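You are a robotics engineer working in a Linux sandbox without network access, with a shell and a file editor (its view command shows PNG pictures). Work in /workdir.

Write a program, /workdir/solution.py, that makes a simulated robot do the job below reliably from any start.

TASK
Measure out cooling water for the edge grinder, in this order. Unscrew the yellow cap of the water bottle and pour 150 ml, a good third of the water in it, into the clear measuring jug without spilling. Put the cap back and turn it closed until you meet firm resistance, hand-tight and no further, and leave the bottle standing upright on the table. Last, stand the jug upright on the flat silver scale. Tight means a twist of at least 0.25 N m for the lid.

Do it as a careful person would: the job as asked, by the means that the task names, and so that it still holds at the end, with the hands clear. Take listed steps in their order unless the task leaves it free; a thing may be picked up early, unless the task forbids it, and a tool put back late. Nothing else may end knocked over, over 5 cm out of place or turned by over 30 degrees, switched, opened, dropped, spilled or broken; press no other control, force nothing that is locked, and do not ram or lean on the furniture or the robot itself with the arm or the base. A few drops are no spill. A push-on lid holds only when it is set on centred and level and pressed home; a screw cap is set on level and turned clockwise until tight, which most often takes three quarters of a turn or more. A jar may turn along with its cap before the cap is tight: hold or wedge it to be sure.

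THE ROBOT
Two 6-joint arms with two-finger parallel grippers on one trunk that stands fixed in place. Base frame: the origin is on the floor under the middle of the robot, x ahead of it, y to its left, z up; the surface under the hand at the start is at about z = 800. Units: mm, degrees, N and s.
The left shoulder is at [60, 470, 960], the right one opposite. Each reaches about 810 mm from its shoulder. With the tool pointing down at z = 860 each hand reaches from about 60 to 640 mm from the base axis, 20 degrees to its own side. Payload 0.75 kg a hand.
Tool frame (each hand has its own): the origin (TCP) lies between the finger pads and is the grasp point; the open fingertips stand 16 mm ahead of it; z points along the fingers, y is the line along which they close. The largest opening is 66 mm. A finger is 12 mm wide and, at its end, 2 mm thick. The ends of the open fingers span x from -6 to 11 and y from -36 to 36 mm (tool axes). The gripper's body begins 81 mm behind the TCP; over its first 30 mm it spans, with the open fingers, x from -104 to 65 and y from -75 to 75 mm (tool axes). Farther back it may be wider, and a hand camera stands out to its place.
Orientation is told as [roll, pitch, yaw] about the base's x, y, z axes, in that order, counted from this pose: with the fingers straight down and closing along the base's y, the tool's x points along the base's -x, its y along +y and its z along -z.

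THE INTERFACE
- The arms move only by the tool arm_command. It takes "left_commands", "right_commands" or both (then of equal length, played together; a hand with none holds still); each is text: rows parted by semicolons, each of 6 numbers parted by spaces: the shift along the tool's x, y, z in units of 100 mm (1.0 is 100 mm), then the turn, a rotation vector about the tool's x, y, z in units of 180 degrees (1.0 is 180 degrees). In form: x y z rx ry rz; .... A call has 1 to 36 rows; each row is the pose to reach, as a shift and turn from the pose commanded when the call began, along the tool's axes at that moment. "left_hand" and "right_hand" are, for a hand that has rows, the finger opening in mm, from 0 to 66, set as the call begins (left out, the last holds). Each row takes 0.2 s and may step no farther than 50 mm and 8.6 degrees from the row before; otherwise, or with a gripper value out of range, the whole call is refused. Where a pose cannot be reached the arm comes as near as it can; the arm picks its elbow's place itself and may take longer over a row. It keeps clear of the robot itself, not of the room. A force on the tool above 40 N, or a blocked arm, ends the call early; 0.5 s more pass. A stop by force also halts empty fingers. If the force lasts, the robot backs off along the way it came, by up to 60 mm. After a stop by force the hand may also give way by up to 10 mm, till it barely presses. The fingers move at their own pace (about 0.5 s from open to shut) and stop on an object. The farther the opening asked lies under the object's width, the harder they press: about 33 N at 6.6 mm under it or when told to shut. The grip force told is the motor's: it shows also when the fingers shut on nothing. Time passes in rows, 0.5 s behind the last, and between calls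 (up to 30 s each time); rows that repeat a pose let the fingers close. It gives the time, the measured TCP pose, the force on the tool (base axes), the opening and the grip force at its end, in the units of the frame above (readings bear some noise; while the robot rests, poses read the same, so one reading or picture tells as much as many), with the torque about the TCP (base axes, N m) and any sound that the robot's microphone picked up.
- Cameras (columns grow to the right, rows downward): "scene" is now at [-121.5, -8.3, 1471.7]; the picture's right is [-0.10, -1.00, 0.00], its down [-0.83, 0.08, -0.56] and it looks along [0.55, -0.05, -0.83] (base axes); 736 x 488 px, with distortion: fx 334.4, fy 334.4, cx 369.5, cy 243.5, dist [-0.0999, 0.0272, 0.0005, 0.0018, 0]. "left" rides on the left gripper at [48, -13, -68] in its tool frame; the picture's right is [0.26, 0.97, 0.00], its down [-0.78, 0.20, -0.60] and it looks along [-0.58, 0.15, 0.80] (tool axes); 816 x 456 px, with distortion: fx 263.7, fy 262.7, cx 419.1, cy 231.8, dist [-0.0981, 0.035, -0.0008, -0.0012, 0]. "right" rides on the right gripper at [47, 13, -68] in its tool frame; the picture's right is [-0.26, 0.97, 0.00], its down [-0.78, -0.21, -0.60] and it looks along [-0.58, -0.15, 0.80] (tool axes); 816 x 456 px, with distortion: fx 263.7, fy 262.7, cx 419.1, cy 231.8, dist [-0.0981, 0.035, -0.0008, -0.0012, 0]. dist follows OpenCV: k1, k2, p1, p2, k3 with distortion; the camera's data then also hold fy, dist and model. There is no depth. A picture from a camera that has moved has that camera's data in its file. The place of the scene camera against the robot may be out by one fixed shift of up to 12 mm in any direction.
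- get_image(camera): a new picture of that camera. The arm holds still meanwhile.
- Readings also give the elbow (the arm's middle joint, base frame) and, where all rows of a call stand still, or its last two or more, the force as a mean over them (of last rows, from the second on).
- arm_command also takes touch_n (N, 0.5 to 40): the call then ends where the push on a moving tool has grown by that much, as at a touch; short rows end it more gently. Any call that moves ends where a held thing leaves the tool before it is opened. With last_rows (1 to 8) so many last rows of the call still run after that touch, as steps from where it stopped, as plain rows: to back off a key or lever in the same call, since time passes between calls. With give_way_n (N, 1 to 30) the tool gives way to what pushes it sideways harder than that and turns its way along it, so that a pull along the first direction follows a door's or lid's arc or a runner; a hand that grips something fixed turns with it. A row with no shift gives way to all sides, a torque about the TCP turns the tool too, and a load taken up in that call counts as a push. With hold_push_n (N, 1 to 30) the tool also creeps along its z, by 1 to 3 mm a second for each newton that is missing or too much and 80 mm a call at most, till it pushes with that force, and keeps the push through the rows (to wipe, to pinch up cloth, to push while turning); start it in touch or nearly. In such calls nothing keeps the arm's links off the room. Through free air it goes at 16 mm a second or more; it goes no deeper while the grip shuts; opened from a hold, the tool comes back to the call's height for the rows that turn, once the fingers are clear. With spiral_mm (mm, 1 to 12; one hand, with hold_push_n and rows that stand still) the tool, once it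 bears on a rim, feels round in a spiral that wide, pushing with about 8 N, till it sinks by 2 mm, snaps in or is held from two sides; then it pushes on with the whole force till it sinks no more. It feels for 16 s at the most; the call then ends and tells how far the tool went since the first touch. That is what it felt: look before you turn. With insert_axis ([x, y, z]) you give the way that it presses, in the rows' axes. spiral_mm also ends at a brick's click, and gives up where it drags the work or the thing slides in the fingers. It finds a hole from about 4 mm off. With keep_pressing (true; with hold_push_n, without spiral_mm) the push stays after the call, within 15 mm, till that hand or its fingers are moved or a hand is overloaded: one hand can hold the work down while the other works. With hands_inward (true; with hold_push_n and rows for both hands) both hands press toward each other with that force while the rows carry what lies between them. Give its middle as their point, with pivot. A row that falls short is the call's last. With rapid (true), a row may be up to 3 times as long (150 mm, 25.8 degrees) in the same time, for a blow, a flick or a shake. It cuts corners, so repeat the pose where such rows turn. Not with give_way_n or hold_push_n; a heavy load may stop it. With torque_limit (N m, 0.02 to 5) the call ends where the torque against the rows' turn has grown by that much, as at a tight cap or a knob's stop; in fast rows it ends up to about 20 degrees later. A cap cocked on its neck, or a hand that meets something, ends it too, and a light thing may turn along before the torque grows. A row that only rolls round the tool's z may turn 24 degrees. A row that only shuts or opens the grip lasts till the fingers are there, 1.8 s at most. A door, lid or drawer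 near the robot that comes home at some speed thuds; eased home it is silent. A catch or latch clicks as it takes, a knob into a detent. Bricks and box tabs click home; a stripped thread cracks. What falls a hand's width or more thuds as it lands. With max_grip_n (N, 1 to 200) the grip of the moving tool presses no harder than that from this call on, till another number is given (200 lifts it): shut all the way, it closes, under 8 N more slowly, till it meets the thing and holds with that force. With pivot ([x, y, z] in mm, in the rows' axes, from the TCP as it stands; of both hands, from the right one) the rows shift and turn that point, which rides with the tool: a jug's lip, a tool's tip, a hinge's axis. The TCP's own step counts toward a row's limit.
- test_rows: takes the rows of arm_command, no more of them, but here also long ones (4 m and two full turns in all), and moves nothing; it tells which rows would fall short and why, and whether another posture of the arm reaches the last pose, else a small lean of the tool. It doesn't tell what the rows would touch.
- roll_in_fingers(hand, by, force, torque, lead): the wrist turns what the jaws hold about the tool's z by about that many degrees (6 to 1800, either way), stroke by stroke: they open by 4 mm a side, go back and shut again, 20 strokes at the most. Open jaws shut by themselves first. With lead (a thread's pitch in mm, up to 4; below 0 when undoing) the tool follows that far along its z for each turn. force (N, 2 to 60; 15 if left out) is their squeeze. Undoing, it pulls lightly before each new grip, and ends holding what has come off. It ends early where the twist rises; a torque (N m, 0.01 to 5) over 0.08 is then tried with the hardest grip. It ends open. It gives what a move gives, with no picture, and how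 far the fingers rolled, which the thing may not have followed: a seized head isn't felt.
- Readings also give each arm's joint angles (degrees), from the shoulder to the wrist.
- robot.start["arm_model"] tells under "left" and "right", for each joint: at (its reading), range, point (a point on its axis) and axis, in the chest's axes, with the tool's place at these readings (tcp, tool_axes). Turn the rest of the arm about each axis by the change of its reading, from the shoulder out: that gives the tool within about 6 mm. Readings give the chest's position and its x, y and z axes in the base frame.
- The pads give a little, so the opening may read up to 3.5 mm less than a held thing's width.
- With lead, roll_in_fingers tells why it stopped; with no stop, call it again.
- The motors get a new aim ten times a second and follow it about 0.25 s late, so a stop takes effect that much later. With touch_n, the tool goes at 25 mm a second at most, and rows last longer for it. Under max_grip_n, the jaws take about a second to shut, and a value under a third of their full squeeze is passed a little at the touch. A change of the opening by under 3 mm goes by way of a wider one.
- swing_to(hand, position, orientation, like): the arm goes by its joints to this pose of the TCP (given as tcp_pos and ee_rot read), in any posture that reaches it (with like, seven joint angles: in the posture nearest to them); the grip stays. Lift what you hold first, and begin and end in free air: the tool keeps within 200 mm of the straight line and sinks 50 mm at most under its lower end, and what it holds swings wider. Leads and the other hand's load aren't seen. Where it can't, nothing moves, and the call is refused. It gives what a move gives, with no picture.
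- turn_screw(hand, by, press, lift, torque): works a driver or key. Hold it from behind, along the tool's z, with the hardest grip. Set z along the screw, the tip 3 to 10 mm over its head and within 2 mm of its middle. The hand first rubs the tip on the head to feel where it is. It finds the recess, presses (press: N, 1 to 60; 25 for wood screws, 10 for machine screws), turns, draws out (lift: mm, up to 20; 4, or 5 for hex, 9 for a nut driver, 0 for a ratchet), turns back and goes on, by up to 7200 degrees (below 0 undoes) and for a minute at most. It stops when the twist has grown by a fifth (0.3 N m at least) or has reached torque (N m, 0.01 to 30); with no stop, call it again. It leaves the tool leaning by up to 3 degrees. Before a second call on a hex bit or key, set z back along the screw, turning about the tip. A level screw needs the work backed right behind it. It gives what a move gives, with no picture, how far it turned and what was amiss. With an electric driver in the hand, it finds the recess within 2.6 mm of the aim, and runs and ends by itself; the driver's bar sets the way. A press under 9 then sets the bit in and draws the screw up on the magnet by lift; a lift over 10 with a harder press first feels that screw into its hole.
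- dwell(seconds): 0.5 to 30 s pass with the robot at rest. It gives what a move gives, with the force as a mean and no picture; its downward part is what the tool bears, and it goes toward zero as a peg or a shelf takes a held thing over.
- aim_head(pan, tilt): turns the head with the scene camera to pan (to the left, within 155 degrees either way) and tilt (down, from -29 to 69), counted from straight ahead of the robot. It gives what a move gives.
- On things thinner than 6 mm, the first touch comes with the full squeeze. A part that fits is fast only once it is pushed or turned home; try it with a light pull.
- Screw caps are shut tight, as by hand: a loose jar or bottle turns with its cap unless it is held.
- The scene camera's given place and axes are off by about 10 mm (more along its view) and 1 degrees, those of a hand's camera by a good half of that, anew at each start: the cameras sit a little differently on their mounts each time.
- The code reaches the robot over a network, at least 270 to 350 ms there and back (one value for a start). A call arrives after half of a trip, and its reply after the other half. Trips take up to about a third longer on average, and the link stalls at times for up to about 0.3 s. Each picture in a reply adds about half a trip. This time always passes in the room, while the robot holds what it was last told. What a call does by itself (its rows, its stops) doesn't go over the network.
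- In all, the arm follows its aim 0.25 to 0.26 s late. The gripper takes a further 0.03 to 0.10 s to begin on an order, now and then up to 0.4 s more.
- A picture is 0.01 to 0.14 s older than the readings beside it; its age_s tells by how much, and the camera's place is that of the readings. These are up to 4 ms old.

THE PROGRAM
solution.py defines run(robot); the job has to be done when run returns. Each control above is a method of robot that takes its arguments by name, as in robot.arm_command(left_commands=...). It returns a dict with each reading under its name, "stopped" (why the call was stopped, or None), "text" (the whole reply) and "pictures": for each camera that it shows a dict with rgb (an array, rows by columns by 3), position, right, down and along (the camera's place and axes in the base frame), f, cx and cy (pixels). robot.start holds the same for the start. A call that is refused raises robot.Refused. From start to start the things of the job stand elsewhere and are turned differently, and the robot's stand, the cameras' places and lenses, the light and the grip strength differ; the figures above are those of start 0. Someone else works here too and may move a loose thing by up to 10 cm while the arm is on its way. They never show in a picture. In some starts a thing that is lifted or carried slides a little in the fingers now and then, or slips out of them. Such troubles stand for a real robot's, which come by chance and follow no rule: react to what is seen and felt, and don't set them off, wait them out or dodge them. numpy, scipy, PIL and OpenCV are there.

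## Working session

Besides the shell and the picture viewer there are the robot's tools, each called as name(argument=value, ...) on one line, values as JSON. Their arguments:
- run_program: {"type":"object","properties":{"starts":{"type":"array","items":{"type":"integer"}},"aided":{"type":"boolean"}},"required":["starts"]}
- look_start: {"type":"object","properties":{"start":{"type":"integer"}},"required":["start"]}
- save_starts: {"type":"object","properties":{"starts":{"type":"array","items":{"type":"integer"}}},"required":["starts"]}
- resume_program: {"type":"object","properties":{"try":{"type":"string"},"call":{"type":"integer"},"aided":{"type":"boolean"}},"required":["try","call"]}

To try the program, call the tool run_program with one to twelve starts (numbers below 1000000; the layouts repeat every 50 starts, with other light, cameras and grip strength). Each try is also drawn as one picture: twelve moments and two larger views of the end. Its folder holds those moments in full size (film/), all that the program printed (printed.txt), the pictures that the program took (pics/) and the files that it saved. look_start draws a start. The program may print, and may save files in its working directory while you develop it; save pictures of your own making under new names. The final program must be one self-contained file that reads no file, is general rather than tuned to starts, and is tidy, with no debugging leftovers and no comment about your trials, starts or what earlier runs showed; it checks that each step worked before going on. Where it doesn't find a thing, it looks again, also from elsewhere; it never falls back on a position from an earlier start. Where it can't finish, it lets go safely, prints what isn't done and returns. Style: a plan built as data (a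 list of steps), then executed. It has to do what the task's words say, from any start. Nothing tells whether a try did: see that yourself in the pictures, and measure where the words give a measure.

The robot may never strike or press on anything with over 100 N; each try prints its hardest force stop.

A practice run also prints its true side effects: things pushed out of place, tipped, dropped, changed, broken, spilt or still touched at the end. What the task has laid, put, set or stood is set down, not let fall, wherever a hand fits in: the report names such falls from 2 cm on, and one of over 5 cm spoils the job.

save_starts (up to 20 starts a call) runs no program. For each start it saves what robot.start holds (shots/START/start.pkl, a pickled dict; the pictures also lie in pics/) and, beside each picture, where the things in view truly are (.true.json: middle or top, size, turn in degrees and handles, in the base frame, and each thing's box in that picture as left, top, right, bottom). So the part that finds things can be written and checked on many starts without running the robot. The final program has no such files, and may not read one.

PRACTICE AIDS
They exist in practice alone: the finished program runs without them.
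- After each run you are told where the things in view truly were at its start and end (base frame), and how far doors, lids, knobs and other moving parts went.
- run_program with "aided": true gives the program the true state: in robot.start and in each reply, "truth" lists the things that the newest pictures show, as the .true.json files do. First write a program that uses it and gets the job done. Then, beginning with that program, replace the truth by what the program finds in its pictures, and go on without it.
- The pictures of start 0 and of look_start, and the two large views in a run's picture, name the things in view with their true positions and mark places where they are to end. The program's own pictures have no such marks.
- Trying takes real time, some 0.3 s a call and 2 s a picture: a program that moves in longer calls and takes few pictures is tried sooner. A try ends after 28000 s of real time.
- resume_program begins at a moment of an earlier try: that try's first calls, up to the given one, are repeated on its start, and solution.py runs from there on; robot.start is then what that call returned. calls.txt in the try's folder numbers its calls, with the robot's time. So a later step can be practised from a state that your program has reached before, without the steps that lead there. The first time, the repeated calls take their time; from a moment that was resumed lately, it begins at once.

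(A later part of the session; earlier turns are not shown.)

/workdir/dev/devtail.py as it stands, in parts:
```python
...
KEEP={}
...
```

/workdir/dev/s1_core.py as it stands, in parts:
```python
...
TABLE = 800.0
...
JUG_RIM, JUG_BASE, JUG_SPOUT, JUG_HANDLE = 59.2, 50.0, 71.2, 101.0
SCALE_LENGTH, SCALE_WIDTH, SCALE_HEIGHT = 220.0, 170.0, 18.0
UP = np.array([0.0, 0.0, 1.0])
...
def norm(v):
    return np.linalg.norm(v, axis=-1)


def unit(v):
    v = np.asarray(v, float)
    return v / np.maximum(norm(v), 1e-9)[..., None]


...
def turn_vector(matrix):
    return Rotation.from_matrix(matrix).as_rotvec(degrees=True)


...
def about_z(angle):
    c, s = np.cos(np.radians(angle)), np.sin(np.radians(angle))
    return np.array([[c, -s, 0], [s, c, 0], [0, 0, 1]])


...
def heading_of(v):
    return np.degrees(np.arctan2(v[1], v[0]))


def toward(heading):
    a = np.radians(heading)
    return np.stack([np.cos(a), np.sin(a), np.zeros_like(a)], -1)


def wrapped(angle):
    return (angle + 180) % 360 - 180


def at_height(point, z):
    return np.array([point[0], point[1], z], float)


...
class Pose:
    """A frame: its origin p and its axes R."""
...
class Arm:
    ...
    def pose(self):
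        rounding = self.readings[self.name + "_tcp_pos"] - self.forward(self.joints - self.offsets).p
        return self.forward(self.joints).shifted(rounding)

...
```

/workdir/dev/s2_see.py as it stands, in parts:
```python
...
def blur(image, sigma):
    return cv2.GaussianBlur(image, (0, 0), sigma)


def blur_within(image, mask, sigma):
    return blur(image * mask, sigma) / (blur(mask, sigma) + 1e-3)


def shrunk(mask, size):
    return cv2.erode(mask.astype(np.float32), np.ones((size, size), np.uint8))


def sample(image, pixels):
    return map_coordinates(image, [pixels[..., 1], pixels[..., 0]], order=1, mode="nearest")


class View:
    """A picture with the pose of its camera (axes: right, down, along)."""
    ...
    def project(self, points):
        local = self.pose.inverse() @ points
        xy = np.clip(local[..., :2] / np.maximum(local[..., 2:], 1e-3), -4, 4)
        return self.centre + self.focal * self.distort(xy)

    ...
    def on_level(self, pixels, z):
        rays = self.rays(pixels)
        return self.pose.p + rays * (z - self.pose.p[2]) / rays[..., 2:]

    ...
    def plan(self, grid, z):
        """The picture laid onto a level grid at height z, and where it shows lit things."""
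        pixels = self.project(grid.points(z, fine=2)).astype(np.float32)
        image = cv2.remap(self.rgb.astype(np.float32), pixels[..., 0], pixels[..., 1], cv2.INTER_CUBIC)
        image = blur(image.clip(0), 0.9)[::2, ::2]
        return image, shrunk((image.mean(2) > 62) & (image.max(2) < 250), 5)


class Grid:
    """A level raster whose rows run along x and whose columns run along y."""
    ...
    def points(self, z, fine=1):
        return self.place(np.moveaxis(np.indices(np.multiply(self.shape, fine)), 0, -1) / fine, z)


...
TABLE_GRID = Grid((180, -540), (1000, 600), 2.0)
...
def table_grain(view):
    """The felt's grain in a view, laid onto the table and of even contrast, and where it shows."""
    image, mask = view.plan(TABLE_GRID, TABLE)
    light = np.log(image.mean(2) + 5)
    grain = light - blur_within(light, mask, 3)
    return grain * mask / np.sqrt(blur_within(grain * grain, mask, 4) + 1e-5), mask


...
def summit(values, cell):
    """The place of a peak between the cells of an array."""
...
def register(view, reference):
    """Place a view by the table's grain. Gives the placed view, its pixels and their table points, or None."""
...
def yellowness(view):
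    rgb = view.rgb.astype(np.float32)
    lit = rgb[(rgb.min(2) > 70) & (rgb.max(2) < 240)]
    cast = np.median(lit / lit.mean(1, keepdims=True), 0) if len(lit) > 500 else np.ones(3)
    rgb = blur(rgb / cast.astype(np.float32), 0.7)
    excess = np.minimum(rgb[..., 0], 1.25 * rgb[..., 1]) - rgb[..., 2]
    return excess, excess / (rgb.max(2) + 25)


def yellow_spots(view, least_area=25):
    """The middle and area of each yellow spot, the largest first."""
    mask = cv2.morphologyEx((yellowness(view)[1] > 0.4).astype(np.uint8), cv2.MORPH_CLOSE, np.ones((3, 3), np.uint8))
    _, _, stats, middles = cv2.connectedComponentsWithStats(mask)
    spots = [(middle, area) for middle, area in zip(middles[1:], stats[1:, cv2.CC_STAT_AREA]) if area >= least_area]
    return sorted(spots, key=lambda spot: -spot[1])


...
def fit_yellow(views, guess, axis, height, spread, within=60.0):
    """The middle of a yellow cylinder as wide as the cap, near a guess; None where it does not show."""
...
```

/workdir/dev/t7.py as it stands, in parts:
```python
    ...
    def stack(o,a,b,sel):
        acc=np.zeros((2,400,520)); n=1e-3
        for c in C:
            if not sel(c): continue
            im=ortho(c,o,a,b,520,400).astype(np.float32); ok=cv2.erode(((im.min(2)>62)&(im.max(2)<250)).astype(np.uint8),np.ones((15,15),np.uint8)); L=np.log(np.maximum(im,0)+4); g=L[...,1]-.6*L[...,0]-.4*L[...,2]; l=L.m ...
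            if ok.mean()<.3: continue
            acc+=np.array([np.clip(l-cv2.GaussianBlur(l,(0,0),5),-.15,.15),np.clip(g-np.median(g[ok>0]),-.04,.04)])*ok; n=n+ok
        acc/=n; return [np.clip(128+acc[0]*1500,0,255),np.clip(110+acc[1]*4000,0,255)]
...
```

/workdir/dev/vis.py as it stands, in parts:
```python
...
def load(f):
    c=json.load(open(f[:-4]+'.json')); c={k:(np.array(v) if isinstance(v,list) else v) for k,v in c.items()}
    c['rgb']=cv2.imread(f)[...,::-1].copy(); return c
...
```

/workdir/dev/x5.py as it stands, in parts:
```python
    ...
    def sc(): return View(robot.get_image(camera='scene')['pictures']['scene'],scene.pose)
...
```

run_program(starts=[1,2,3,5,6,7,9,11,13,18], aided=true)

```text
start 1: the program ran to its end; ended at 62 s after 29 calls; force stops 0; side effects: none; picture: runs/010_start1/film.png
truly, at the start (base frame, mm): water bottle middle [362.0, 245.0, 906.0], turned -38.0 degrees; measuring jug middle [611.0, 102.0, 872.0], turned -26.0 degrees; bench scale pan top [458.0, -90.0, 818.0], turned -90.0 degrees; lid middle [362.0, 245.0, 1010.0], turned -38.0 degrees; single glass square middle [308.0, -417.0, 802.0], turned -83.0 degrees; first square of the single glass strip middle [302.0, -247.0, 802.0], turned -91.0 degrees; second square of the single glass strip middle [411.0, -249.0, 802.0], turned -91.0 degrees
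truly, at the end (base frame, mm): water bottle middle [362.0, 245.0, 906.0], turned -38.0 degrees; measuring jug middle [611.0, 102.0, 872.0], turned -26.0 degrees; bench scale pan top [458.0, -90.0, 818.0], turned -90.0 degrees; lid middle [362.0, 245.0, 1010.0], turned -38.0 degrees; bench scale middle [440.0, -90.0, 809.0], turned -90.0 degrees; third square of the single glass strip middle [520.0, -251.0, 802.0], turned -91.0 degrees; bench scale tare button middle [354.0, -145.0, 819.0], slid to -0.0 (shut 0.0, open 2.0); fourth square of the single glass strip middle [629.0, -252.0, 802.0], turned -91.0 degrees; second square of the single glass strip middle [411.0, -249.0, 802.0], turned -91.0 degrees; fifth square of the single glass strip middle [738.0, -254.0, 802.0], turned -91.0 degrees; top square of the stack middle [675.0, 416.0, 973.0], turned -89.0 degrees; stacked glass square middle [677.0, 415.0, 968.0], turned -90.0 degrees; stacked glass square middle [674.0, 417.0, 963.0], turned -90.0 degrees; stacked glass square middle [674.0, 416.0, 958.0], turned -90.0 degrees; stacked glass square middle [674.0, 414.0, 953.0], turned -89.0 degrees; stacked glass square middle [674.0, 415.0, 948.0], turned -89.0 degrees
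truly, parts that move: bench scale tare button slides from 0 (shut) to 2 (open) mm: -0 at the start, -0 to -0 on the way, -0 at the end
[22 46] calib [-8.7 -9.3 15.9 -0.2  0.6 -0.3] [ 0.7  0.1  0.1 -1.7 -0.6  1.1 -0.2 -0.1 -0.   0.2 -0.1 -0. ] [ 0.9  0.3 -0.3 -3.3  0.5  0.7 -0.2  0.   0.1  0.2  0.1  0. ] rms 0.42
[22 46] 8
cpu 8

start 2: the program ran to its end; ended at 65 s after 29 calls; force stops 0; side effects: none; picture: runs/010_start2/film.png
truly, at the start (base frame, mm): water bottle middle [331.0, 135.0, 906.0], turned -97.0 degrees; measuring jug middle [507.0, 205.0, 872.0], turned 144.0 degrees; bench scale pan top [408.0, -90.0, 818.0], turned -90.0 degrees; lid middle [331.0, 135.0, 1010.0], turned -97.0 degrees; single glass square middle [258.0, -417.0, 802.0], turned -83.0 degrees; top square of the stack middle [625.0, 416.0, 973.0], turned -89.0 degrees; stacked glass square middle [627.0, 415.0, 968.0], turned -90.0 degrees; stacked glass square middle [624.0, 417.0, 963.0], turned -90.0 degrees; stacked glass square middle [624.0, 416.0, 958.0], turned -90.0 degrees; stacked glass square middle [624.0, 414.0, 953.0], turned -89.0 degrees; stacked glass square middle [624.0, 415.0, 948.0], turned -89.0 degrees; stacked glass square middle [624.0, 416.0, 943.0], turned -89.0 degrees; stacked glass square middle [622.0, 415.0, 938.0], turned -89.0 degrees; stacked glass square middle [623.0, 416.0, 933.0], turned -89.0 degrees; first square of the single glass strip middle [252.0, -247.0, 802.0], turned -91.0 degrees; tenth square from the top of the stack middle [623.0, 416.0, 928.0], turned -89.0 degrees
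truly, at the end (base frame, mm): water bottle middle [331.0, 135.0, 906.0], turned -97.0 degrees; measuring jug middle [507.0, 205.0, 872.0], turned 144.0 degrees; bench scale pan top [408.0, -90.0, 818.0], turned -90.0 degrees; lid middle [331.0, 135.0, 1010.0], turned -97.0 degrees; top square of the stack middle [625.0, 416.0, 973.0], turned -89.0 degrees; stacked glass square middle [627.0, 415.0, 968.0], turned -90.0 degrees; stacked glass square middle [624.0, 417.0, 963.0], turned -90.0 degrees; stacked glass square middle [624.0, 416.0, 958.0], turned -90.0 degrees; stacked glass square middle [624.0, 414.0, 953.0], turned -89.0 degrees; stacked glass square middle [624.0, 415.0, 948.0], turned -89.0 degrees; stacked glass square middle [624.0, 416.0, 943.0], turned -89.0 degrees; stacked glass square middle [622.0, 415.0, 938.0], turned -89.0 degrees; bench scale middle [390.0, -90.0, 809.0], turned -90.0 degrees; stacked glass square middle [623.0, 416.0, 933.0], turned -89.0 degrees; tenth square from the top of the stack middle [623.0, 416.0, 928.0], turned -89.0 degrees; stacked glass square middle [622.0, 415.0, 923.0], turned -89.0 degrees
truly, parts that move: bench scale tare button slides from 0 (shut) to 2 (open) mm: -0 at the start, -0 to -0 on the way, -0 at the end
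[22 48] calib [-4.9 -3.8  7.  -0.3  0.3 -0.5] [ 0.2 -0.1  0.  -0.  -1.2 -3.9 -0.1  0.   0.2  0.1  0.   0. ] [ 0.1  0.3  0.  -0.6 -0.8  0.1 -0.1 -0.1  0.1  0.1 -0.2  0. ] rms 0.36
[22 48] 8
cpu 7

start 3: the program ran to its end; ended at 72 s after 33 calls; force stops 0; side effects: none; picture: runs/010_start3/film.png
truly, at the start (base frame, mm): water bottle middle [347.0, 116.0, 906.0], turned 135.0 degrees; measuring jug middle [514.0, 53.0, 872.0], turned -61.0 degrees; bench scale pan top [408.0, -190.0, 818.0], turned -90.0 degrees; lid middle [347.0, 116.0, 1010.0], turned 135.0 degrees; bench scale tare button middle [304.0, -245.0, 819.0], slid to -0.0 (shut 0.0, open 2.0); bench scale middle [390.0, -190.0, 809.0], turned -90.0 degrees; top square of the stack middle [625.0, 316.0, 973.0], turned -89.0 degrees; stacked glass square middle [627.0, 315.0, 968.0], turned -90.0 degrees; stacked glass square middle [624.0, 317.0, 963.0], turned -90.0 degrees; stacked glass square middle [624.0, 316.0, 958.0], turned -90.0 degrees; stacked glass square middle [624.0, 314.0, 953.0], turned -89.0 degrees; stacked glass square middle [624.0, 315.0, 948.0], turned -89.0 degrees; stacked glass square middle [624.0, 316.0, 943.0], turned -89.0 degrees; stacked glass square middle [622.0, 315.0, 938.0], turned -89.0 degrees; stacked glass square middle [623.0, 316.0, 933.0], turned -89.0 degrees; tenth square from the top of the stack middle [623.0, 316.0, 928.0], turned -89.0 degrees
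truly, at the end (base frame, mm): water bottle middle [347.0, 116.0, 906.0], turned 135.0 degrees; measuring jug middle [514.0, 53.0, 872.0], turned -61.0 degrees; bench scale pan top [408.0, -190.0, 818.0], turned -90.0 degrees; lid middle [347.0, 116.0, 1010.0], turned 135.0 degrees; bench scale middle [390.0, -190.0, 809.0], turned -90.0 degrees; fourth square of the single glass strip middle [579.0, -352.0, 802.0], turned -91.0 degrees; third square of the single glass strip middle [470.0, -351.0, 802.0], turned -91.0 degrees; bench scale tare button middle [304.0, -245.0, 819.0], slid to -0.0 (shut 0.0, open 2.0); top square of the stack middle [625.0, 316.0, 973.0], turned -89.0 degrees; stacked glass square middle [627.0, 315.0, 968.0], turned -90.0 degrees; stacked glass square middle [624.0, 317.0, 963.0], turned -90.0 degrees; stacked glass square middle [624.0, 316.0, 958.0], turned -90.0 degrees; stacked glass square middle [624.0, 314.0, 953.0], turned -89.0 degrees; stacked glass square middle [624.0, 315.0, 948.0], turned -89.0 degrees; stacked glass square middle [624.0, 316.0, 943.0], turned -89.0 degrees; stacked glass square middle [622.0, 315.0, 938.0], turned -89.0 degrees
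truly, parts that move: bench scale tare button slides from 0 (shut) to 2 (open) mm: -0 at the start, -0 to -0 on the way, -0 at the end
[22 48] calib [-11.2   2.1  11.7  -0.8  -0.1  -0.3] [ 1.6  0.2  0.6 -4.2 -2.   0.1  0.  -0.1 -0.1  0.2 -0.2  0. ] [-0.6  0.2 -0.4  0.9  1.7  2.6 -0.4 -0.1  0.2 -0.1 -0.2  0. ] rms 0.53
[22 48] 8
cpu 7

start 5: the program ran to its end; ended at 82 s after 37 calls; force stops 0; side effects: none; picture: runs/010_start5/film.png
truly, at the start (base frame, mm): water bottle middle [386.0, 106.0, 906.0], turned 173.0 degrees; measuring jug middle [523.0, -16.0, 872.0], turned -1.0 degrees; bench scale pan top [408.0, -190.0, 818.0], turned -90.0 degrees; lid middle [386.0, 106.0, 1010.0], turned 173.0 degrees; bench scale tare button middle [304.0, -245.0, 819.0], slid to -0.0 (shut 0.0, open 2.0); bench scale middle [390.0, -190.0, 809.0], turned -90.0 degrees; first square of the single glass strip middle [252.0, -347.0, 802.0], turned -91.0 degrees; second square of the single glass strip middle [361.0, -349.0, 802.0], turned -91.0 degrees; top square of the stack middle [625.0, 315.0, 973.0], turned -89.0 degrees; stacked glass square middle [627.0, 315.0, 968.0], turned -90.0 degrees; stacked glass square middle [624.0, 317.0, 963.0], turned -90.0 degrees; stacked glass square middle [624.0, 316.0, 958.0], turned -90.0 degrees
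truly, at the end (base frame, mm): water bottle middle [386.0, 106.0, 906.0], turned 173.0 degrees; measuring jug middle [523.0, -16.0, 872.0], turned -1.0 degrees; bench scale pan top [408.0, -190.0, 818.0], turned -90.0 degrees; bench scale middle [390.0, -190.0, 809.0], turned -90.0 degrees; third square of the single glass strip middle [470.0, -351.0, 802.0], turned -91.0 degrees; fourth square of the single glass strip middle [579.0, -352.0, 802.0], turned -91.0 degrees; lid middle [386.0, 106.0, 1010.0], turned 173.0 degrees; bench scale tare button middle [304.0, -245.0, 819.0], slid to -0.0 (shut 0.0, open 2.0); second square of the single glass strip middle [361.0, -349.0, 802.0], turned -91.0 degrees; fifth square of the single glass strip middle [688.0, -354.0, 802.0], turned -91.0 degrees; top square of the stack middle [625.0, 315.0, 973.0], turned -89.0 degrees; stacked glass square middle [624.0, 317.0, 963.0], turned -90.0 degrees; stacked glass square middle [627.0, 315.0, 968.0], turned -90.0 degrees; stacked glass square middle [624.0, 316.0, 958.0], turned -90.0 degrees; stacked glass square middle [624.0, 314.0, 953.0], turned -89.0 degrees; stacked glass square middle [624.0, 315.0, 948.0], turned -89.0 degrees
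truly, parts that move: bench scale tare button slides from 0 (shut) to 2 (open) mm: -0 at the start, -0 to -0 on the way, -0 at the end
[22 50] calib [ 0.   8.2 -6.5 -0.2 -0.9  0.8] [-1.9 -0.2  0.4  2.5  0.9  4.4  0.4  0.2 -0.1  0.1 -0.  -0. ] [ 0.4  0.5 -1.2  2.2 -1.5 -0.9  0.2 -0.4  0.2  0.1  0.3  0. ] rms 0.5
[22 50] 8
cpu 8

start 6: the program ran to its end; ended at 78 s after 37 calls; force stops 0; side effects: none; picture: runs/010_start6/film.png
truly, at the start (base frame, mm): water bottle middle [393.0, 96.0, 906.0], turned -84.0 degrees; measuring jug middle [513.0, -64.0, 872.0], turned -5.0 degrees; bench scale pan top [408.0, -240.0, 818.0], turned -90.0 degrees; lid middle [393.0, 96.0, 1010.0], turned -84.0 degrees; bench scale tare button middle [304.0, -295.0, 819.0], slid to -0.0 (shut 0.0, open 2.0); bench scale middle [390.0, -240.0, 809.0], turned -90.0 degrees; top square of the stack middle [625.0, 265.0, 973.0], turned -89.0 degrees; stacked glass square middle [627.0, 265.0, 968.0], turned -90.0 degrees; stacked glass square middle [624.0, 267.0, 963.0], turned -90.0 degrees; stacked glass square middle [624.0, 266.0, 958.0], turned -90.0 degrees; stacked glass square middle [624.0, 264.0, 953.0], turned -89.0 degrees; stacked glass square middle [624.0, 265.0, 948.0], turned -89.0 degrees; stacked glass square middle [624.0, 265.0, 943.0], turned -89.0 degrees; stacked glass square middle [622.0, 265.0, 938.0], turned -89.0 degrees; stacked glass square middle [623.0, 265.0, 933.0], turned -89.0 degrees
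truly, at the end (base frame, mm): water bottle middle [393.0, 96.0, 906.0], turned -84.0 degrees; measuring jug middle [513.0, -64.0, 872.0], turned -5.0 degrees; bench scale pan top [408.0, -240.0, 818.0], turned -90.0 degrees; bench scale middle [390.0, -240.0, 809.0], turned -90.0 degrees; third square of the single glass strip middle [470.0, -401.0, 802.0], turned -91.0 degrees; fourth square of the single glass strip middle [579.0, -402.0, 802.0], turned -91.0 degrees; bench scale tare button middle [304.0, -295.0, 819.0], slid to -0.0 (shut 0.0, open 2.0); lid middle [393.0, 96.0, 1010.0], turned -84.0 degrees; second square of the single glass strip middle [361.0, -399.0, 802.0], turned -91.0 degrees; fifth square of the single glass strip middle [688.0, -404.0, 802.0], turned -91.0 degrees; top square of the stack middle [625.0, 265.0, 973.0], turned -89.0 degrees; stacked glass square middle [624.0, 267.0, 963.0], turned -90.0 degrees; stacked glass square middle [627.0, 265.0, 968.0], turned -90.0 degrees; first square of the single glass strip middle [252.0, -397.0, 802.0], turned -91.0 degrees; stacked glass square middle [624.0, 266.0, 958.0], turned -90.0 degrees; stacked glass square middle [624.0, 264.0, 953.0], turned -89.0 degrees
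truly, parts that move: bench scale tare button slides from 0 (shut) to 2 (open) mm: -0 at the start, -0 to -0 on the way, -0 at the end
[22 48] calib [-0.9  2.8 -2.4  0.2  0.1  0.2] [-0.1  0.1 -0.3  1.3 -1.9 -0.1 -0.2  0.1  0.2  0.1 -0.1 -0. ] [ 0.2 -0.   0.1 -1.1 -1.2 -0.1 -0.1 -0.   0.  -0.1 -0.3  0. ] rms 0.41
[22 48] 8
cpu 7

start 7: the program ran to its end; ended at 78 s after 37 calls; force stops 0; side effects: none; picture: runs/010_start7/film.png
truly, at the start (base frame, mm): water bottle middle [427.0, 190.0, 906.0], turned -100.0 degrees; measuring jug middle [414.0, 41.0, 872.0], turned -179.0 degrees; bench scale pan top [458.0, -140.0, 818.0], turned -90.0 degrees; lid middle [427.0, 190.0, 1010.0], turned -100.0 degrees; bench scale tare button middle [354.0, -195.0, 819.0], slid to -0.0 (shut 0.0, open 2.0); bench scale middle [440.0, -140.0, 809.0], turned -90.0 degrees; first square of the single glass strip middle [302.0, -297.0, 802.0], turned -91.0 degrees; second square of the single glass strip middle [411.0, -299.0, 802.0], turned -91.0 degrees
truly, at the end (base frame, mm): water bottle middle [427.0, 190.0, 906.0], turned -100.0 degrees; measuring jug middle [414.0, 41.0, 872.0], turned -179.0 degrees; bench scale pan top [458.0, -140.0, 818.0], turned -90.0 degrees; bench scale middle [440.0, -140.0, 809.0], turned -90.0 degrees; lid middle [427.0, 190.0, 1010.0], turned -100.0 degrees; bench scale tare button middle [354.0, -195.0, 819.0], slid to -0.0 (shut 0.0, open 2.0); third square of the single glass strip middle [520.0, -301.0, 802.0], turned -91.0 degrees; second square of the single glass strip middle [411.0, -299.0, 802.0], turned -91.0 degrees; fourth square of the single glass strip middle [629.0, -302.0, 802.0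], turned -91.0 degrees; first square of the single glass strip middle [302.0, -297.0, 802.0], turned -91.0 degrees; fifth square of the single glass strip middle [738.0, -304.0, 802.0], turned -91.0 degrees; top square of the stack middle [675.0, 366.0, 973.0], turned -89.0 degrees; stacked glass square middle [674.0, 367.0, 963.0], turned -90.0 degrees; stacked glass square middle [677.0, 365.0, 968.0], turned -90.0 degrees; stacked glass square middle [674.0, 366.0, 958.0], turned -90.0 degrees; stacked glass square middle [674.0, 364.0, 953.0], turned -89.0 degrees
truly, parts that move: bench scale tare button slides from 0 (shut) to 2 (open) mm: -0 at the start, -0 to -0 on the way, -0 at the end
[22 48] calib [-0.3 -5.2  8.4 -0.2  0.5 -0.6] [-1.5  0.2  0.   4.5 -1.4 -1.6  0.1  0.  -0.2 -0.  -0.3  0. ] [ 0.5  0.4 -0.3 -1.6 -1.  -1.7 -0.1 -0.1  0.   0.1  0.1 -0. ] rms 0.56
[22 48] 8
cpu 7

start 9: the program ran to its end; ended at 78 s after 37 calls; force stops 0; side effects: none; picture: runs/010_start9/film.png
truly, at the start (base frame, mm): water bottle middle [505.0, 205.0, 906.0], turned 167.0 degrees; measuring jug middle [475.0, 20.0, 872.0], turned 0.0 degrees; bench scale pan top [408.0, -140.0, 818.0], turned -90.0 degrees; lid middle [505.0, 205.0, 1010.0], turned 166.0 degrees; single glass square middle [258.0, -467.0, 802.0], turned -83.0 degrees; first square of the single glass strip middle [252.0, -297.0, 802.0], turned -91.0 degrees; second square of the single glass strip middle [361.0, -299.0, 802.0], turned -91.0 degrees; top square of the stack middle [625.0, 366.0, 973.0], turned -89.0 degrees; stacked glass square middle [627.0, 365.0, 968.0], turned -90.0 degrees; stacked glass square middle [624.0, 367.0, 963.0], turned -90.0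 degrees; stacked glass square middle [624.0, 366.0, 958.0], turned -90.0 degrees; stacked glass square middle [624.0, 364.0, 953.0], turned -89.0 degrees; stacked glass square middle [624.0, 365.0, 948.0], turned -89.0 degrees; stacked glass square middle [624.0, 366.0, 943.0], turned -89.0 degrees; stacked glass square middle [622.0, 365.0, 938.0], turned -89.0 degrees; stacked glass square middle [623.0, 366.0, 933.0], turned -89.0 degrees
truly, at the end (base frame, mm): water bottle middle [505.0, 205.0, 906.0], turned 167.0 degrees; measuring jug middle [475.0, 20.0, 872.0], turned 0.0 degrees; bench scale pan top [408.0, -140.0, 818.0], turned -90.0 degrees; bench scale middle [390.0, -140.0, 809.0], turned -90.0 degrees; lid middle [505.0, 205.0, 1010.0], turned 166.0 degrees; third square of the single glass strip middle [470.0, -301.0, 802.0], turned -91.0 degrees; fourth square of the single glass strip middle [579.0, -302.0, 802.0], turned -91.0 degrees; bench scale tare button middle [304.0, -195.0, 819.0], slid to -0.0 (shut 0.0, open 2.0); second square of the single glass strip middle [361.0, -299.0, 802.0], turned -91.0 degrees; fifth square of the single glass strip middle [688.0, -304.0, 802.0], turned -91.0 degrees; top square of the stack middle [625.0, 366.0, 973.0], turned -89.0 degrees; stacked glass square middle [627.0, 365.0, 968.0], turned -90.0 degrees; stacked glass square middle [624.0, 367.0, 963.0], turned -90.0 degrees; stacked glass square middle [624.0, 366.0, 958.0], turned -90.0 degrees; stacked glass square middle [624.0, 364.0, 953.0], turned -89.0 degrees; stacked glass square middle [624.0, 365.0, 948.0], turned -89.0 degrees
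truly, parts that move: bench scale tare button slides from 0 (shut) to 2 (open) mm: -0 at the start, -0 to -0 on the way, -0 at the end
[22 47] calib [-3.8 10.   1.   0.1  1.2 -0.4] [ 0.1  0.   0.1 -0.1  0.9 -1.  -0.   0.  -0.1  0.2 -0.2  0. ] [ 0.1 -0.   0.3  0.3 -0.   1.  -0.1 -0.1 -0.   0.2 -0.3  0. ] rms 0.67
[22 47] 8
cpu 7

start 11: the program ran to its end; ended at 71 s after 33 calls; force stops 0; side effects: none; picture: runs/010_start11/film.png
truly, at the start (base frame, mm): water bottle middle [322.0, 18.0, 906.0], turned -142.0 degrees; measuring jug middle [562.0, 17.0, 872.0], turned -21.0 degrees; bench scale pan top [408.0, -190.0, 818.0], turned -90.0 degrees; lid middle [322.0, 18.0, 1010.0], turned -142.0 degrees; bench scale tare button middle [304.0, -245.0, 819.0], slid to -0.0 (shut 0.0, open 2.0); bench scale middle [390.0, -190.0, 809.0], turned -90.0 degrees; first square of the single glass strip middle [252.0, -347.0, 802.0], turned -91.0 degrees; second square of the single glass strip middle [361.0, -349.0, 802.0], turned -91.0 degrees
truly, at the end (base frame, mm): water bottle middle [322.0, 18.0, 906.0], turned -142.0 degrees; measuring jug middle [562.0, 17.0, 872.0], turned -21.0 degrees; bench scale pan top [408.0, -190.0, 818.0], turned -90.0 degrees; lid middle [322.0, 18.0, 1010.0], turned -142.0 degrees; bench scale middle [390.0, -190.0, 809.0], turned -90.0 degrees; fourth square of the single glass strip middle [579.0, -352.0, 802.0], turned -91.0 degrees; third square of the single glass strip middle [470.0, -351.0, 802.0], turned -91.0 degrees; fifth square of the single glass strip middle [688.0, -354.0, 802.0], turned -91.0 degrees; bench scale tare button middle [304.0, -245.0, 819.0], slid to -0.0 (shut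 0.0, open 2.0); top square of the stack middle [625.0, 315.0, 973.0], turned -89.0 degrees; second square of the single glass strip middle [361.0, -349.0, 802.0], turned -91.0 degrees; stacked glass square middle [627.0, 315.0, 968.0], turned -90.0 degrees; stacked glass square middle [624.0, 317.0, 963.0], turned -90.0 degrees; stacked glass square middle [624.0, 316.0, 958.0], turned -90.0 degrees; stacked glass square middle [624.0, 314.0, 953.0], turned -89.0 degrees; stacked glass square middle [624.0, 315.0, 948.0], turned -89.0 degrees
truly, parts that move: bench scale tare button slides from 0 (shut) to 2 (open) mm: -0 at the start, -0 to -0 on the way, -0 at the end
[22 49] calib [14.  -7.   5.5  0.4 -1.  -0.3] [ 2.  -0.1  0.4 -5.1 -2.3  1.1 -0.  -0.2  0.   0.1  0.   0. ] [-0.1 -0.1 -0.1 -0.7  0.9 -2.1 -0.4  0.1  0.1 -0.2 -0.2 -0. ] rms 0.5
[22 49] 7
cpu 7

start 13: the program ran to its end; ended at 72 s after 33 calls; force stops 0; side effects: none; picture: runs/010_start13/film.png
truly, at the start (base frame, mm): water bottle middle [436.0, 160.0, 906.0], turned -141.0 degrees; measuring jug middle [558.0, 24.0, 872.0], turned -179.0 degrees; bench scale pan top [458.0, -140.0, 818.0], turned -90.0 degrees; lid middle [436.0, 160.0, 1010.0], turned -141.0 degrees; bench scale tare button middle [354.0, -195.0, 819.0], slid to -0.0 (shut 0.0, open 2.0); bench scale middle [440.0, -140.0, 809.0], turned -90.0 degrees; first square of the single glass strip middle [302.0, -297.0, 802.0], turned -91.0 degrees; second square of the single glass strip middle [411.0, -299.0, 802.0], turned -91.0 degrees
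truly, at the end (base frame, mm): water bottle middle [436.0, 160.0, 906.0], turned -141.0 degrees; measuring jug middle [558.0, 24.0, 872.0], turned -179.0 degrees; bench scale pan top [458.0, -140.0, 818.0], turned -90.0 degrees; bench scale middle [440.0, -140.0, 809.0], turned -90.0 degrees; lid middle [436.0, 160.0, 1010.0], turned -141.0 degrees; fourth square of the single glass strip middle [629.0, -302.0, 802.0], turned -91.0 degrees; third square of the single glass strip middle [520.0, -301.0, 802.0], turned -91.0 degrees; bench scale tare button middle [354.0, -195.0, 819.0], slid to -0.0 (shut 0.0, open 2.0); fifth square of the single glass strip middle [738.0, -304.0, 802.0], turned -91.0 degrees; second square of the single glass strip middle [411.0, -299.0, 802.0], turned -91.0 degrees; sixth square of the single glass strip middle [847.0, -305.0, 802.0], turned -91.0 degrees; first square of the single glass strip middle [302.0, -297.0, 802.0], turned -91.0 degrees; top square of the stack middle [675.0, 366.0, 973.0], turned -89.0 degrees; stacked glass square middle [674.0, 367.0, 963.0], turned -90.0 degrees; stacked glass square middle [677.0, 365.0, 968.0], turned -90.0 degrees; stacked glass square middle [674.0, 366.0, 958.0], turned -90.0 degrees
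truly, parts that move: bench scale tare button slides from 0 (shut) to 2 (open) mm: -0 at the start, -0 to -0 on the way, -0 at the end
[22 49] calib [ 1.9 -4.2  5.2  0.2 -0.8 -1.2] [ 1.8 -0.  -0.1 -2.9 -3.1 -0.2  0.4 -0.1 -0.2  0.5  0.4  0. ] [-2.2 -0.2 -0.3  3.8  1.7  1.4 -0.2 -0.1  0.3 -0.   0.2  0. ] rms 0.77
[22 49] 8
cpu 8

start 18: the program ran to its end; ended at 72 s after 35 calls; force stops 0; side effects: none; picture: runs/010_start18/film.png
truly, at the start (base frame, mm): water bottle middle [332.0, 252.0, 906.0], turned 135.0 degrees; measuring jug middle [330.0, 112.0, 872.0], turned -172.0 degrees; bench scale pan top [408.0, -140.0, 818.0], turned -90.0 degrees; lid middle [332.0, 252.0, 1010.0], turned 134.0 degrees; single glass square middle [258.0, -467.0, 802.0], turned -83.0 degrees; top square of the stack middle [625.0, 366.0, 973.0], turned -89.0 degrees; stacked glass square middle [627.0, 365.0, 968.0], turned -90.0 degrees; stacked glass square middle [624.0, 367.0, 963.0], turned -90.0 degrees; stacked glass square middle [624.0, 366.0, 958.0], turned -90.0 degrees; stacked glass square middle [624.0, 364.0, 953.0], turned -89.0 degrees; stacked glass square middle [624.0, 365.0, 948.0], turned -89.0 degrees; stacked glass square middle [624.0, 366.0, 943.0], turned -89.0 degrees; first square of the single glass strip middle [252.0, -297.0, 802.0], turned -91.0 degrees; stacked glass square middle [622.0, 365.0, 938.0], turned -89.0 degrees; second square of the single glass strip middle [361.0, -299.0, 802.0], turned -91.0 degrees; stacked glass square middle [623.0, 366.0, 933.0], turned -89.0 degrees
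truly, at the end (base frame, mm): water bottle middle [332.0, 252.0, 906.0], turned 135.0 degrees; measuring jug middle [330.0, 112.0, 872.0], turned -172.0 degrees; bench scale pan top [408.0, -140.0, 818.0], turned -90.0 degrees; lid middle [332.0, 252.0, 1010.0], turned 134.0 degrees; bench scale middle [390.0, -140.0, 809.0], turned -90.0 degrees; bench scale tare button middle [304.0, -195.0, 819.0], slid to -0.0 (shut 0.0, open 2.0); second square of the single glass strip middle [361.0, -299.0, 802.0], turned -91.0 degrees; third square of the single glass strip middle [470.0, -301.0, 802.0], turned -91.0 degrees; top square of the stack middle [625.0, 366.0, 973.0], turned -89.0 degrees; stacked glass square middle [627.0, 365.0, 968.0], turned -90.0 degrees; stacked glass square middle [624.0, 367.0, 963.0], turned -90.0 degrees; stacked glass square middle [624.0, 366.0, 958.0], turned -90.0 degrees; stacked glass square middle [624.0, 364.0, 953.0], turned -89.0 degrees; stacked glass square middle [624.0, 365.0, 948.0], turned -89.0 degrees; stacked glass square middle [624.0, 366.0, 943.0], turned -89.0 degrees; stacked glass square middle [622.0, 365.0, 938.0], turned -89.0 degrees
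truly, parts that move: bench scale tare button slides from 0 (shut) to 2 (open) mm: -0 at the start, -0 to -0 on the way, -0 at the end
[22 46] calib [  7.4  -8.1 -15.6  -0.1   0.2   1.2] [-1.7  0.1 -0.1  3.5  2.6 -3.5 -0.1  0.2  0.   0.1 -0.3  0. ] [ 0.1  0.1 -0.3  1.2 -0.4  1.3 -0.1 -0.1 -0.  -0.  -0.2  0. ] rms 0.53
[22 46] 8
cpu 8
```

```bash
cd /workdir
cat > dev/s2b_find.py <<'E'
# ---------------------------------------------------------------- the jug

RIM_GRID = Grid((170, -360), (830, 450), 1.5)
RIM_YAWS = np.arange(0, 360, 15)


def rim_radius(angle):
    """The rim's radius at an angle from the handle; the spout lies opposite."""
    return JUG_RIM + (JUG_SPOUT - JUG_RIM) * np.exp(-(wrapped(angle - 180) / 19) ** 2)


def rim_kernel(yaw):
    x, y = (np.indices((109, 109)) - 54) * RIM_GRID.step
    return np.exp(-0.5 * (np.hypot(x, y) - rim_radius(heading_of([x, y]) - yaw)) ** 2).astype(np.float32)


def rim_evidence(view, z):
    """How much each cell at height z looks like a clear rim: a bright line at which the tint changes."""
    image, mask = view.plan(RIM_GRID, z)
    mask = shrunk(mask, 3)

    def evened(values, sigma):
        for _ in range(2):
            values = np.clip(values / (1.25 * blur_within(abs(values), mask, sigma) + 1e-5), -3, 3)
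        return values * mask

    light = np.log(image.mean(2) + 5)
    tint = blur_within(np.log(image + 4) @ np.float32([-0.6, 1, -0.4]), mask, 2)
    to_eye = unit((view.pose.p - RIM_GRID.points(z))[..., :2]).astype(np.float32)
    step = (np.stack(np.gradient(tint), -1) * to_eye).sum(-1)
    return evened(light - blur_within(light, mask, 1.5), 10) + 0.6 * evened(step - blur_within(step, mask, 8), 14), mask


def find_rim(evidence, z, near=None, within=np.inf):
    """The pose of the likeliest rim (x toward the handle), and by how many standard deviations it stands out."""
    total, count = (sum(part) for part in zip(*evidence))
    kernels = [rim_kernel(yaw) for yaw in RIM_YAWS]
    seen = cv2.filter2D(count, -1, kernels[0], borderType=cv2.BORDER_CONSTANT).clip(0)
    scores = np.array([cv2.filter2D(total, -1, k, borderType=cv2.BORDER_CONSTANT) for k in kernels]) / np.sqrt(seen + 100)
    scores /= scores[:, seen > 200].std()
    allowed = 1 if near is None else norm((RIM_GRID.points(z) - near)[..., :2]) < within
    cell = np.unravel_index((scores * allowed).argmax(), scores.shape)
    place = summit(scores, cell)
    return Pose(RIM_GRID.place(place[1:], z), about_z(place[0] * RIM_YAWS[1])), scores[cell]


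E
cat > dev/off.py <<'E'
import pickle,glob,sys,time
for f in ['dev/s1_core.py','dev/s2_see.py']+sorted(glob.glob('dev/s2b_*.py'))+glob.glob('dev/s3_job.py'): exec(compile(open(f).read(),f,'exec'))
np.set_printoptions(precision=1,suppress=True,linewidth=200)
def note(*a): pass
def views(run):
    L,K=pickle.load(open(run+'/log.pkl','rb')); return [(t,View(p,Pose(o,R)),T) for n,(t,p,o,R,T) in K['views']]
def runs(pre): return sorted(glob.glob(f'runs/{pre}_start*'),key=lambda s:int(s.split('start')[1]))
def grid_png(ims,cols,f='dev/m.png'):
    ims=[np.clip(i if i.ndim==3 else np.dstack([i]*3),0,255).astype(np.uint8) for i in ims]; ims+=[0*ims[0]]*(-len(ims)%cols)
    cv2.imwrite(f,np.vstack([np.hstack(ims[i:i+cols]) for i in range(0,len(ims),cols)])[...,::-1])
E
cat > dev/t10.py <<'E'
exec(open('dev/off.py').read())
ims=[]
for r in runs('010'):
    V=views(r); j=V[-1][2]['measuring jug']; t=at_height(j['centre']-15.5*toward(j['yaw']),945.5); z=945.5
    E=[rim_evidence(v,z) for _,v,_ in V]
    p,s=find_rim(E[:-1],z); out=[r[5:],p.p[:2]-t[:2],round(wrapped(heading_of(p.R[:,0])-j['yaw'])),round(s,1)]
    for name,idx in(('survey',range(9)),('R3',[0,9,len(E)-2,(7+len(E))//2])):
        q,s=find_rim([E[i] for i in idx],z); out+=[name,round(norm(q.p-p.p),1),round(wrapped(heading_of(q.R[:,0])-j['yaw'])),round(s,1)]
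    print(*out,' '.join('%s:%.0f'%(V[i][0][:1] if i<9 else V[i][0],find_rim([E[i],(E[0][0]*(norm(RIM_GRID.points(z)-t)>150),E[0][1]*(norm(RIM_GRID.points(z)-t)>150))][:1+(i>0)],z,p.p,2.5)[1]) for i in range(len(E)-1)).replace(', ',','))
    ims.append(V[0][1].plan(Grid((200,-420),(660,80),1.5),818)[0])
grid_png(ims,5)
E
python3 dev/t10.py
```

```text
010_start1 [ 3.1 -0.7] -4 12.6 survey 0.4 -4 13.4 R3 1.5 -7 9.2 s:8 l:8 l:6 l:6 l:7 r:7 r:2 r:7 r:11 (-25,30,260):8 (0,25,300):8 (25,35,340):8
010_start2 [3.3 0.7] 6 8.4 survey 0.7 5 8.1 R3 1.0 7 6.5 s:9 l:7 l:7 l:3 l:4 r:1 r:4 r:4 r:3 (-25,30,260):6 (0,25,300):4 (25,35,460):6
010_start3 [-0.3  0.3] -6 10.3 survey 0.6 -6 11.2 R3 0.5 1 8.4 s:9 l:5 l:6 l:5 l:6 r:6 r:10 r:8 r:8 (-25,30,260):7 (0,45,260):6 (0,25,300):6 (25,35,260):6 (45,25,300):6
010_start5 [ 4.2 11.2] 0 12.4 survey 0.2 0 11.2 R3 0.3 1 11.0 s:11 l:5 l:5 l:5 l:6 r:8 r:6 r:8 r:10 (-25,30,260):5 (-20,50,260):8 (0,45,260):8 (0,25,300):10 (20,55,260):8 (25,35,260):10 (45,25,300):6
010_start6 [ 5.8 -1. ] 4 11.6 survey 0.4 -1 10.7 R3 0.4 4 9.3 s:9 l:3 l:6 l:6 l:5 r:9 r:8 r:6 r:8 (-25,30,260):6 (-20,50,260):7 (0,45,260):6 (0,25,300):7 (20,55,260):8 (25,35,260):8 (45,25,300):5
010_start7 [ 3.7 -1.1] -1 11.0 survey 0.7 0 10.8 R3 2.2 -2 7.7 s:7 l:6 l:5 l:7 l:9 r:6 r:8 r:9 r:8 (-25,30,260):6 (-20,50,260):6 (0,45,260):6 (0,25,300):5 (20,55,260):7 (25,35,260):6 (45,25,300):5
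010_start9 [-2.   2.2] 0 11.0 survey 0.6 -2 10.9 R3 0.8 0 9.3 s:8 l:4 l:6 l:5 l:7 r:7 r:8 r:6 r:8 (-25,30,260):6 (-20,50,260):6 (0,45,260):6 (0,25,300):6 (20,55,260):9 (25,35,260):9 (45,25,300):6
010_start11 [ 2.2 -1.3] 3 14.2 survey 1.5 5 11.0 R3 0.2 2 10.9 s:6 l:5 l:4 l:4 l:6 r:10 r:7 r:10 r:11 (-25,30,260):9 (0,45,260):9 (0,25,300):10 (25,35,260):11 (45,25,300):6
010_start13 [ 4.9 -3.8] -1 15.5 survey 0.8 0 11.7 R3 0.3 0 13.9 s:7 l:5 l:5 l:8 l:8 r:11 r:2 r:8 r:12 (-25,30,260):10 (0,45,260):11 (0,25,300):11 (25,35,260):11 (45,25,300):8
010_start18 [-4.   2.4] 1 8.4 survey 0.3 5 8.6 R3 1.8 4 7.3 s:10 l:5 l:6 l:6 l:7 r:7 r:0 r:6 r:2 (-25,30,260):5 (-20,50,260):4 (0,45,260):6 (0,25,300):5 (25,35,260):6 (45,25,300):4
```

View /workdir/dev/m.png

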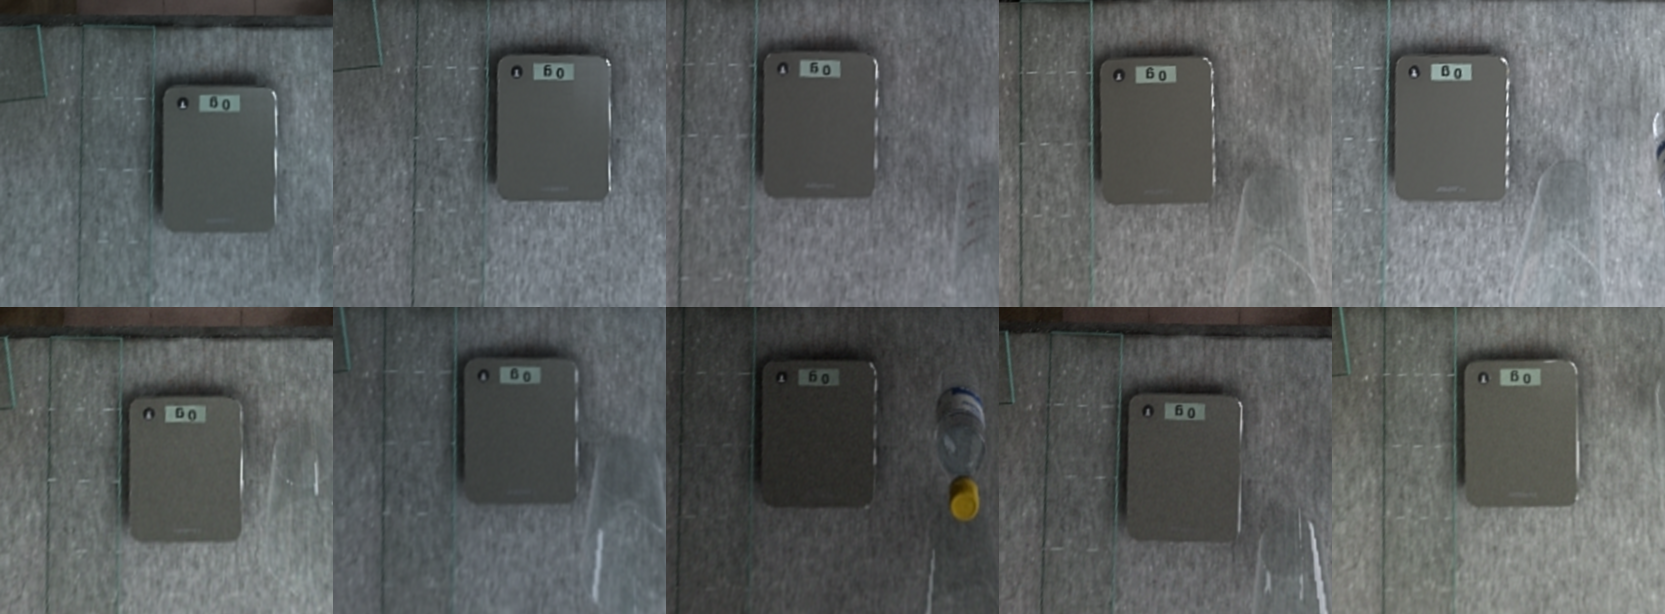

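```bash
cd /workdir && python3 - <<'E'
import re
s=open('dev/s2_see.py').read()
s=s.replace("""        return image, shrunk((image.mean(2) > 62) & (image.max(2) < 250), 5)
""","""        light = image.mean(2)
        return image, shrunk((light > min(62, 0.5 * np.percentile(light, 80))) & (image.max(2) < 250), 5)
""")
open('dev/s2_see.py','w').write(s)
s=open('dev/s2b_find.py').read()
s=s.replace("scores /= scores[:, seen > 200].std()","scores /= 1.48 * np.median(abs(scores[0, seen > 200]))")
s+='''# ---------------------------------------------------------------- the scale and the stack of glass

def scale_pattern(yaw):
    """The scale from above: a dark plate with a pale display at its near end."""
    x, y = np.tensordot(about_z(-yaw)[:2, :2], (np.indices((141, 141)) - 70) * TABLE_GRID.step, 1)
    plate = (abs(x) < SCALE_LENGTH / 2) & (abs(y) < SCALE_WIDTH / 2)
    display = (abs(x + 86) < 12) & (abs(y) < 30)
    return (0.8 * display - 0.3 * plate).astype(np.float32)


def find_scale(view):
    """The pose of the scale's top (x away from the display), or None."""
    def edges(image):
        return blur(image, 1) - blur(image, 4)

    grid = Grid((100, -560), (900, 450), TABLE_GRID.step)
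    seen = edges(np.log(view.plan(grid, TABLE + SCALE_HEIGHT)[0].mean(2) + 5)).clip(-0.25, 0.25)
    likeness = np.array([cv2.matchTemplate(seen, edges(scale_pattern(yaw)), cv2.TM_CCOEFF_NORMED) for yaw in range(0, 360, 4)])
    cell = np.unravel_index(likeness.argmax(), likeness.shape)
    place = summit(likeness, cell)
    note('  scale', likeness[cell])
    return Pose(grid.place(place[1:] + 70, TABLE + SCALE_HEIGHT), about_z(4 * place[0])) if likeness[cell] > 0.3 else None


def balanced(view):
    """The picture without its colour cast."""
    rgb = view.rgb.astype(np.float32)
    lit = rgb[(rgb.min(2) > 55) & (rgb.max(2) < 240)]
    cast = np.median(lit / lit.mean(1, keepdims=True), 0) if len(lit) > 500 else np.ones(3)
    return blur(rgb / cast.astype(np.float32), 0.7)


def find_glass(view):
    """Places on the table over which green glass is piled up."""
    rgb = balanced(view)
    green = blur((rgb[..., 1] > 1.2 * rgb[..., 0] + 3).astype(np.float32), 1.5)
    places = Grid((200, -500), (900, 650), 15).points(TABLE).reshape(-1, 3)
    column = [sample(green, view.project(places + z * UP)) for z in range(10, 160, 20)]
    return places[np.min(column, 0) > 0.4]


'''
open('dev/s2b_find.py','w').write(s)
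s=open('dev/s2_see.py').read()
a=s.index("    rgb = view.rgb.astype(np.float32)\n    lit"); b=s.index("    excess = ")
s=s[:a]+"    rgb = balanced(view)\n"+s[b:]
open('dev/s2_see.py','w').write(s)
E
cat > dev/t11.py <<'E'
exec(open('dev/off.py').read())
N=[]
def note(*a): N.append(a)
for r in runs('010'):
    V=views(r); T=V[-1][2]; sc=V[0][1]; j=T['measuring jug']; t=at_height(j['centre']-15.5*toward(j['yaw']),945.5); z=945.5
    E=[rim_evidence(v,z) for _,v,_ in V]; p,s=find_rim(E[:9],z); 
    def alone(e):
        q,s=find_rim(e,z); far=(norm(RIM_GRID.points(z)-t)>85)|(norm(RIM_GRID.points(z)-t)<45); return '%.1f/%.1f(%.0f)'%(s,find_rim([(a*far,b*far) for a,b in e],z)[1],norm(q.p-p.p))
    S=find_scale(sc); l=N[-1][1]; G=find_glass(sc)
    zc=TABLE+206; c=[sc.on_level(m,zc) for m,_ in yellow_spots(sc)]; c=[x for x in c if x[1]>-200]; cc=fit_yellow([sc],c[0],UP,19.7,[20,20,.01])
    print(r[9:],'jug',p.p[:2]-t[:2],alone(E[:9]),alone(E[:1]),alone(E[-1:]),alone(E[-3:]),'scale %.2f'%l,(S.p-T['bench scale']['centre'])[:2],round(heading_of(S.R[:,0]),1),'glass',len(G),(G.min(0)-T['top square of the stack']['centre'])[:2],(G.max(0)-T['top square of the stack']['centre'])[:2],'cap',len(c),None if cc is None else (cc-T['lid']['centre'])[:2],N[-1][5])
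    ref=table_grain(sc); o=[]
    for tag,v,_ in V[1:-1]:
        g=register(v,ref); o.append('%.1f/%.1f'%(norm(g[0].pose@[0,0,85]-v.pose@[0,0,85]),norm(turn_vector(g[0].pose.R@v.pose.R.T))) if g else '-')
    print('     ',*o)
E
python3 dev/t11.py
```

```text
Traceback (most recent call last):
  File "/workdir/dev/t11.py", line 11, in <module>
    print(r[9:],'jug',p.p[:2]-t[:2],alone(E[:9]),alone(E[:1]),alone(E[-1:]),alone(E[-3:]),'scale %.2f'%l,(S.p-T['bench scale']['centre'])[:2],round(heading_of(S.R[:,0]),1),'glass',len(G),(G.min(0)-T['top square of the stack']['centre'])[:2],(G.max(0)-T['top square of the stack']['centre'])[:2],'cap',len(c),None if cc is None else (cc-T['lid']['centre'])[:2],N[-1][5])
                                                                                                                                                                                                     ~^^^^^^^^^^^^^^^^^^^^^^^^^^^
KeyError: 'top square of the stack'
```

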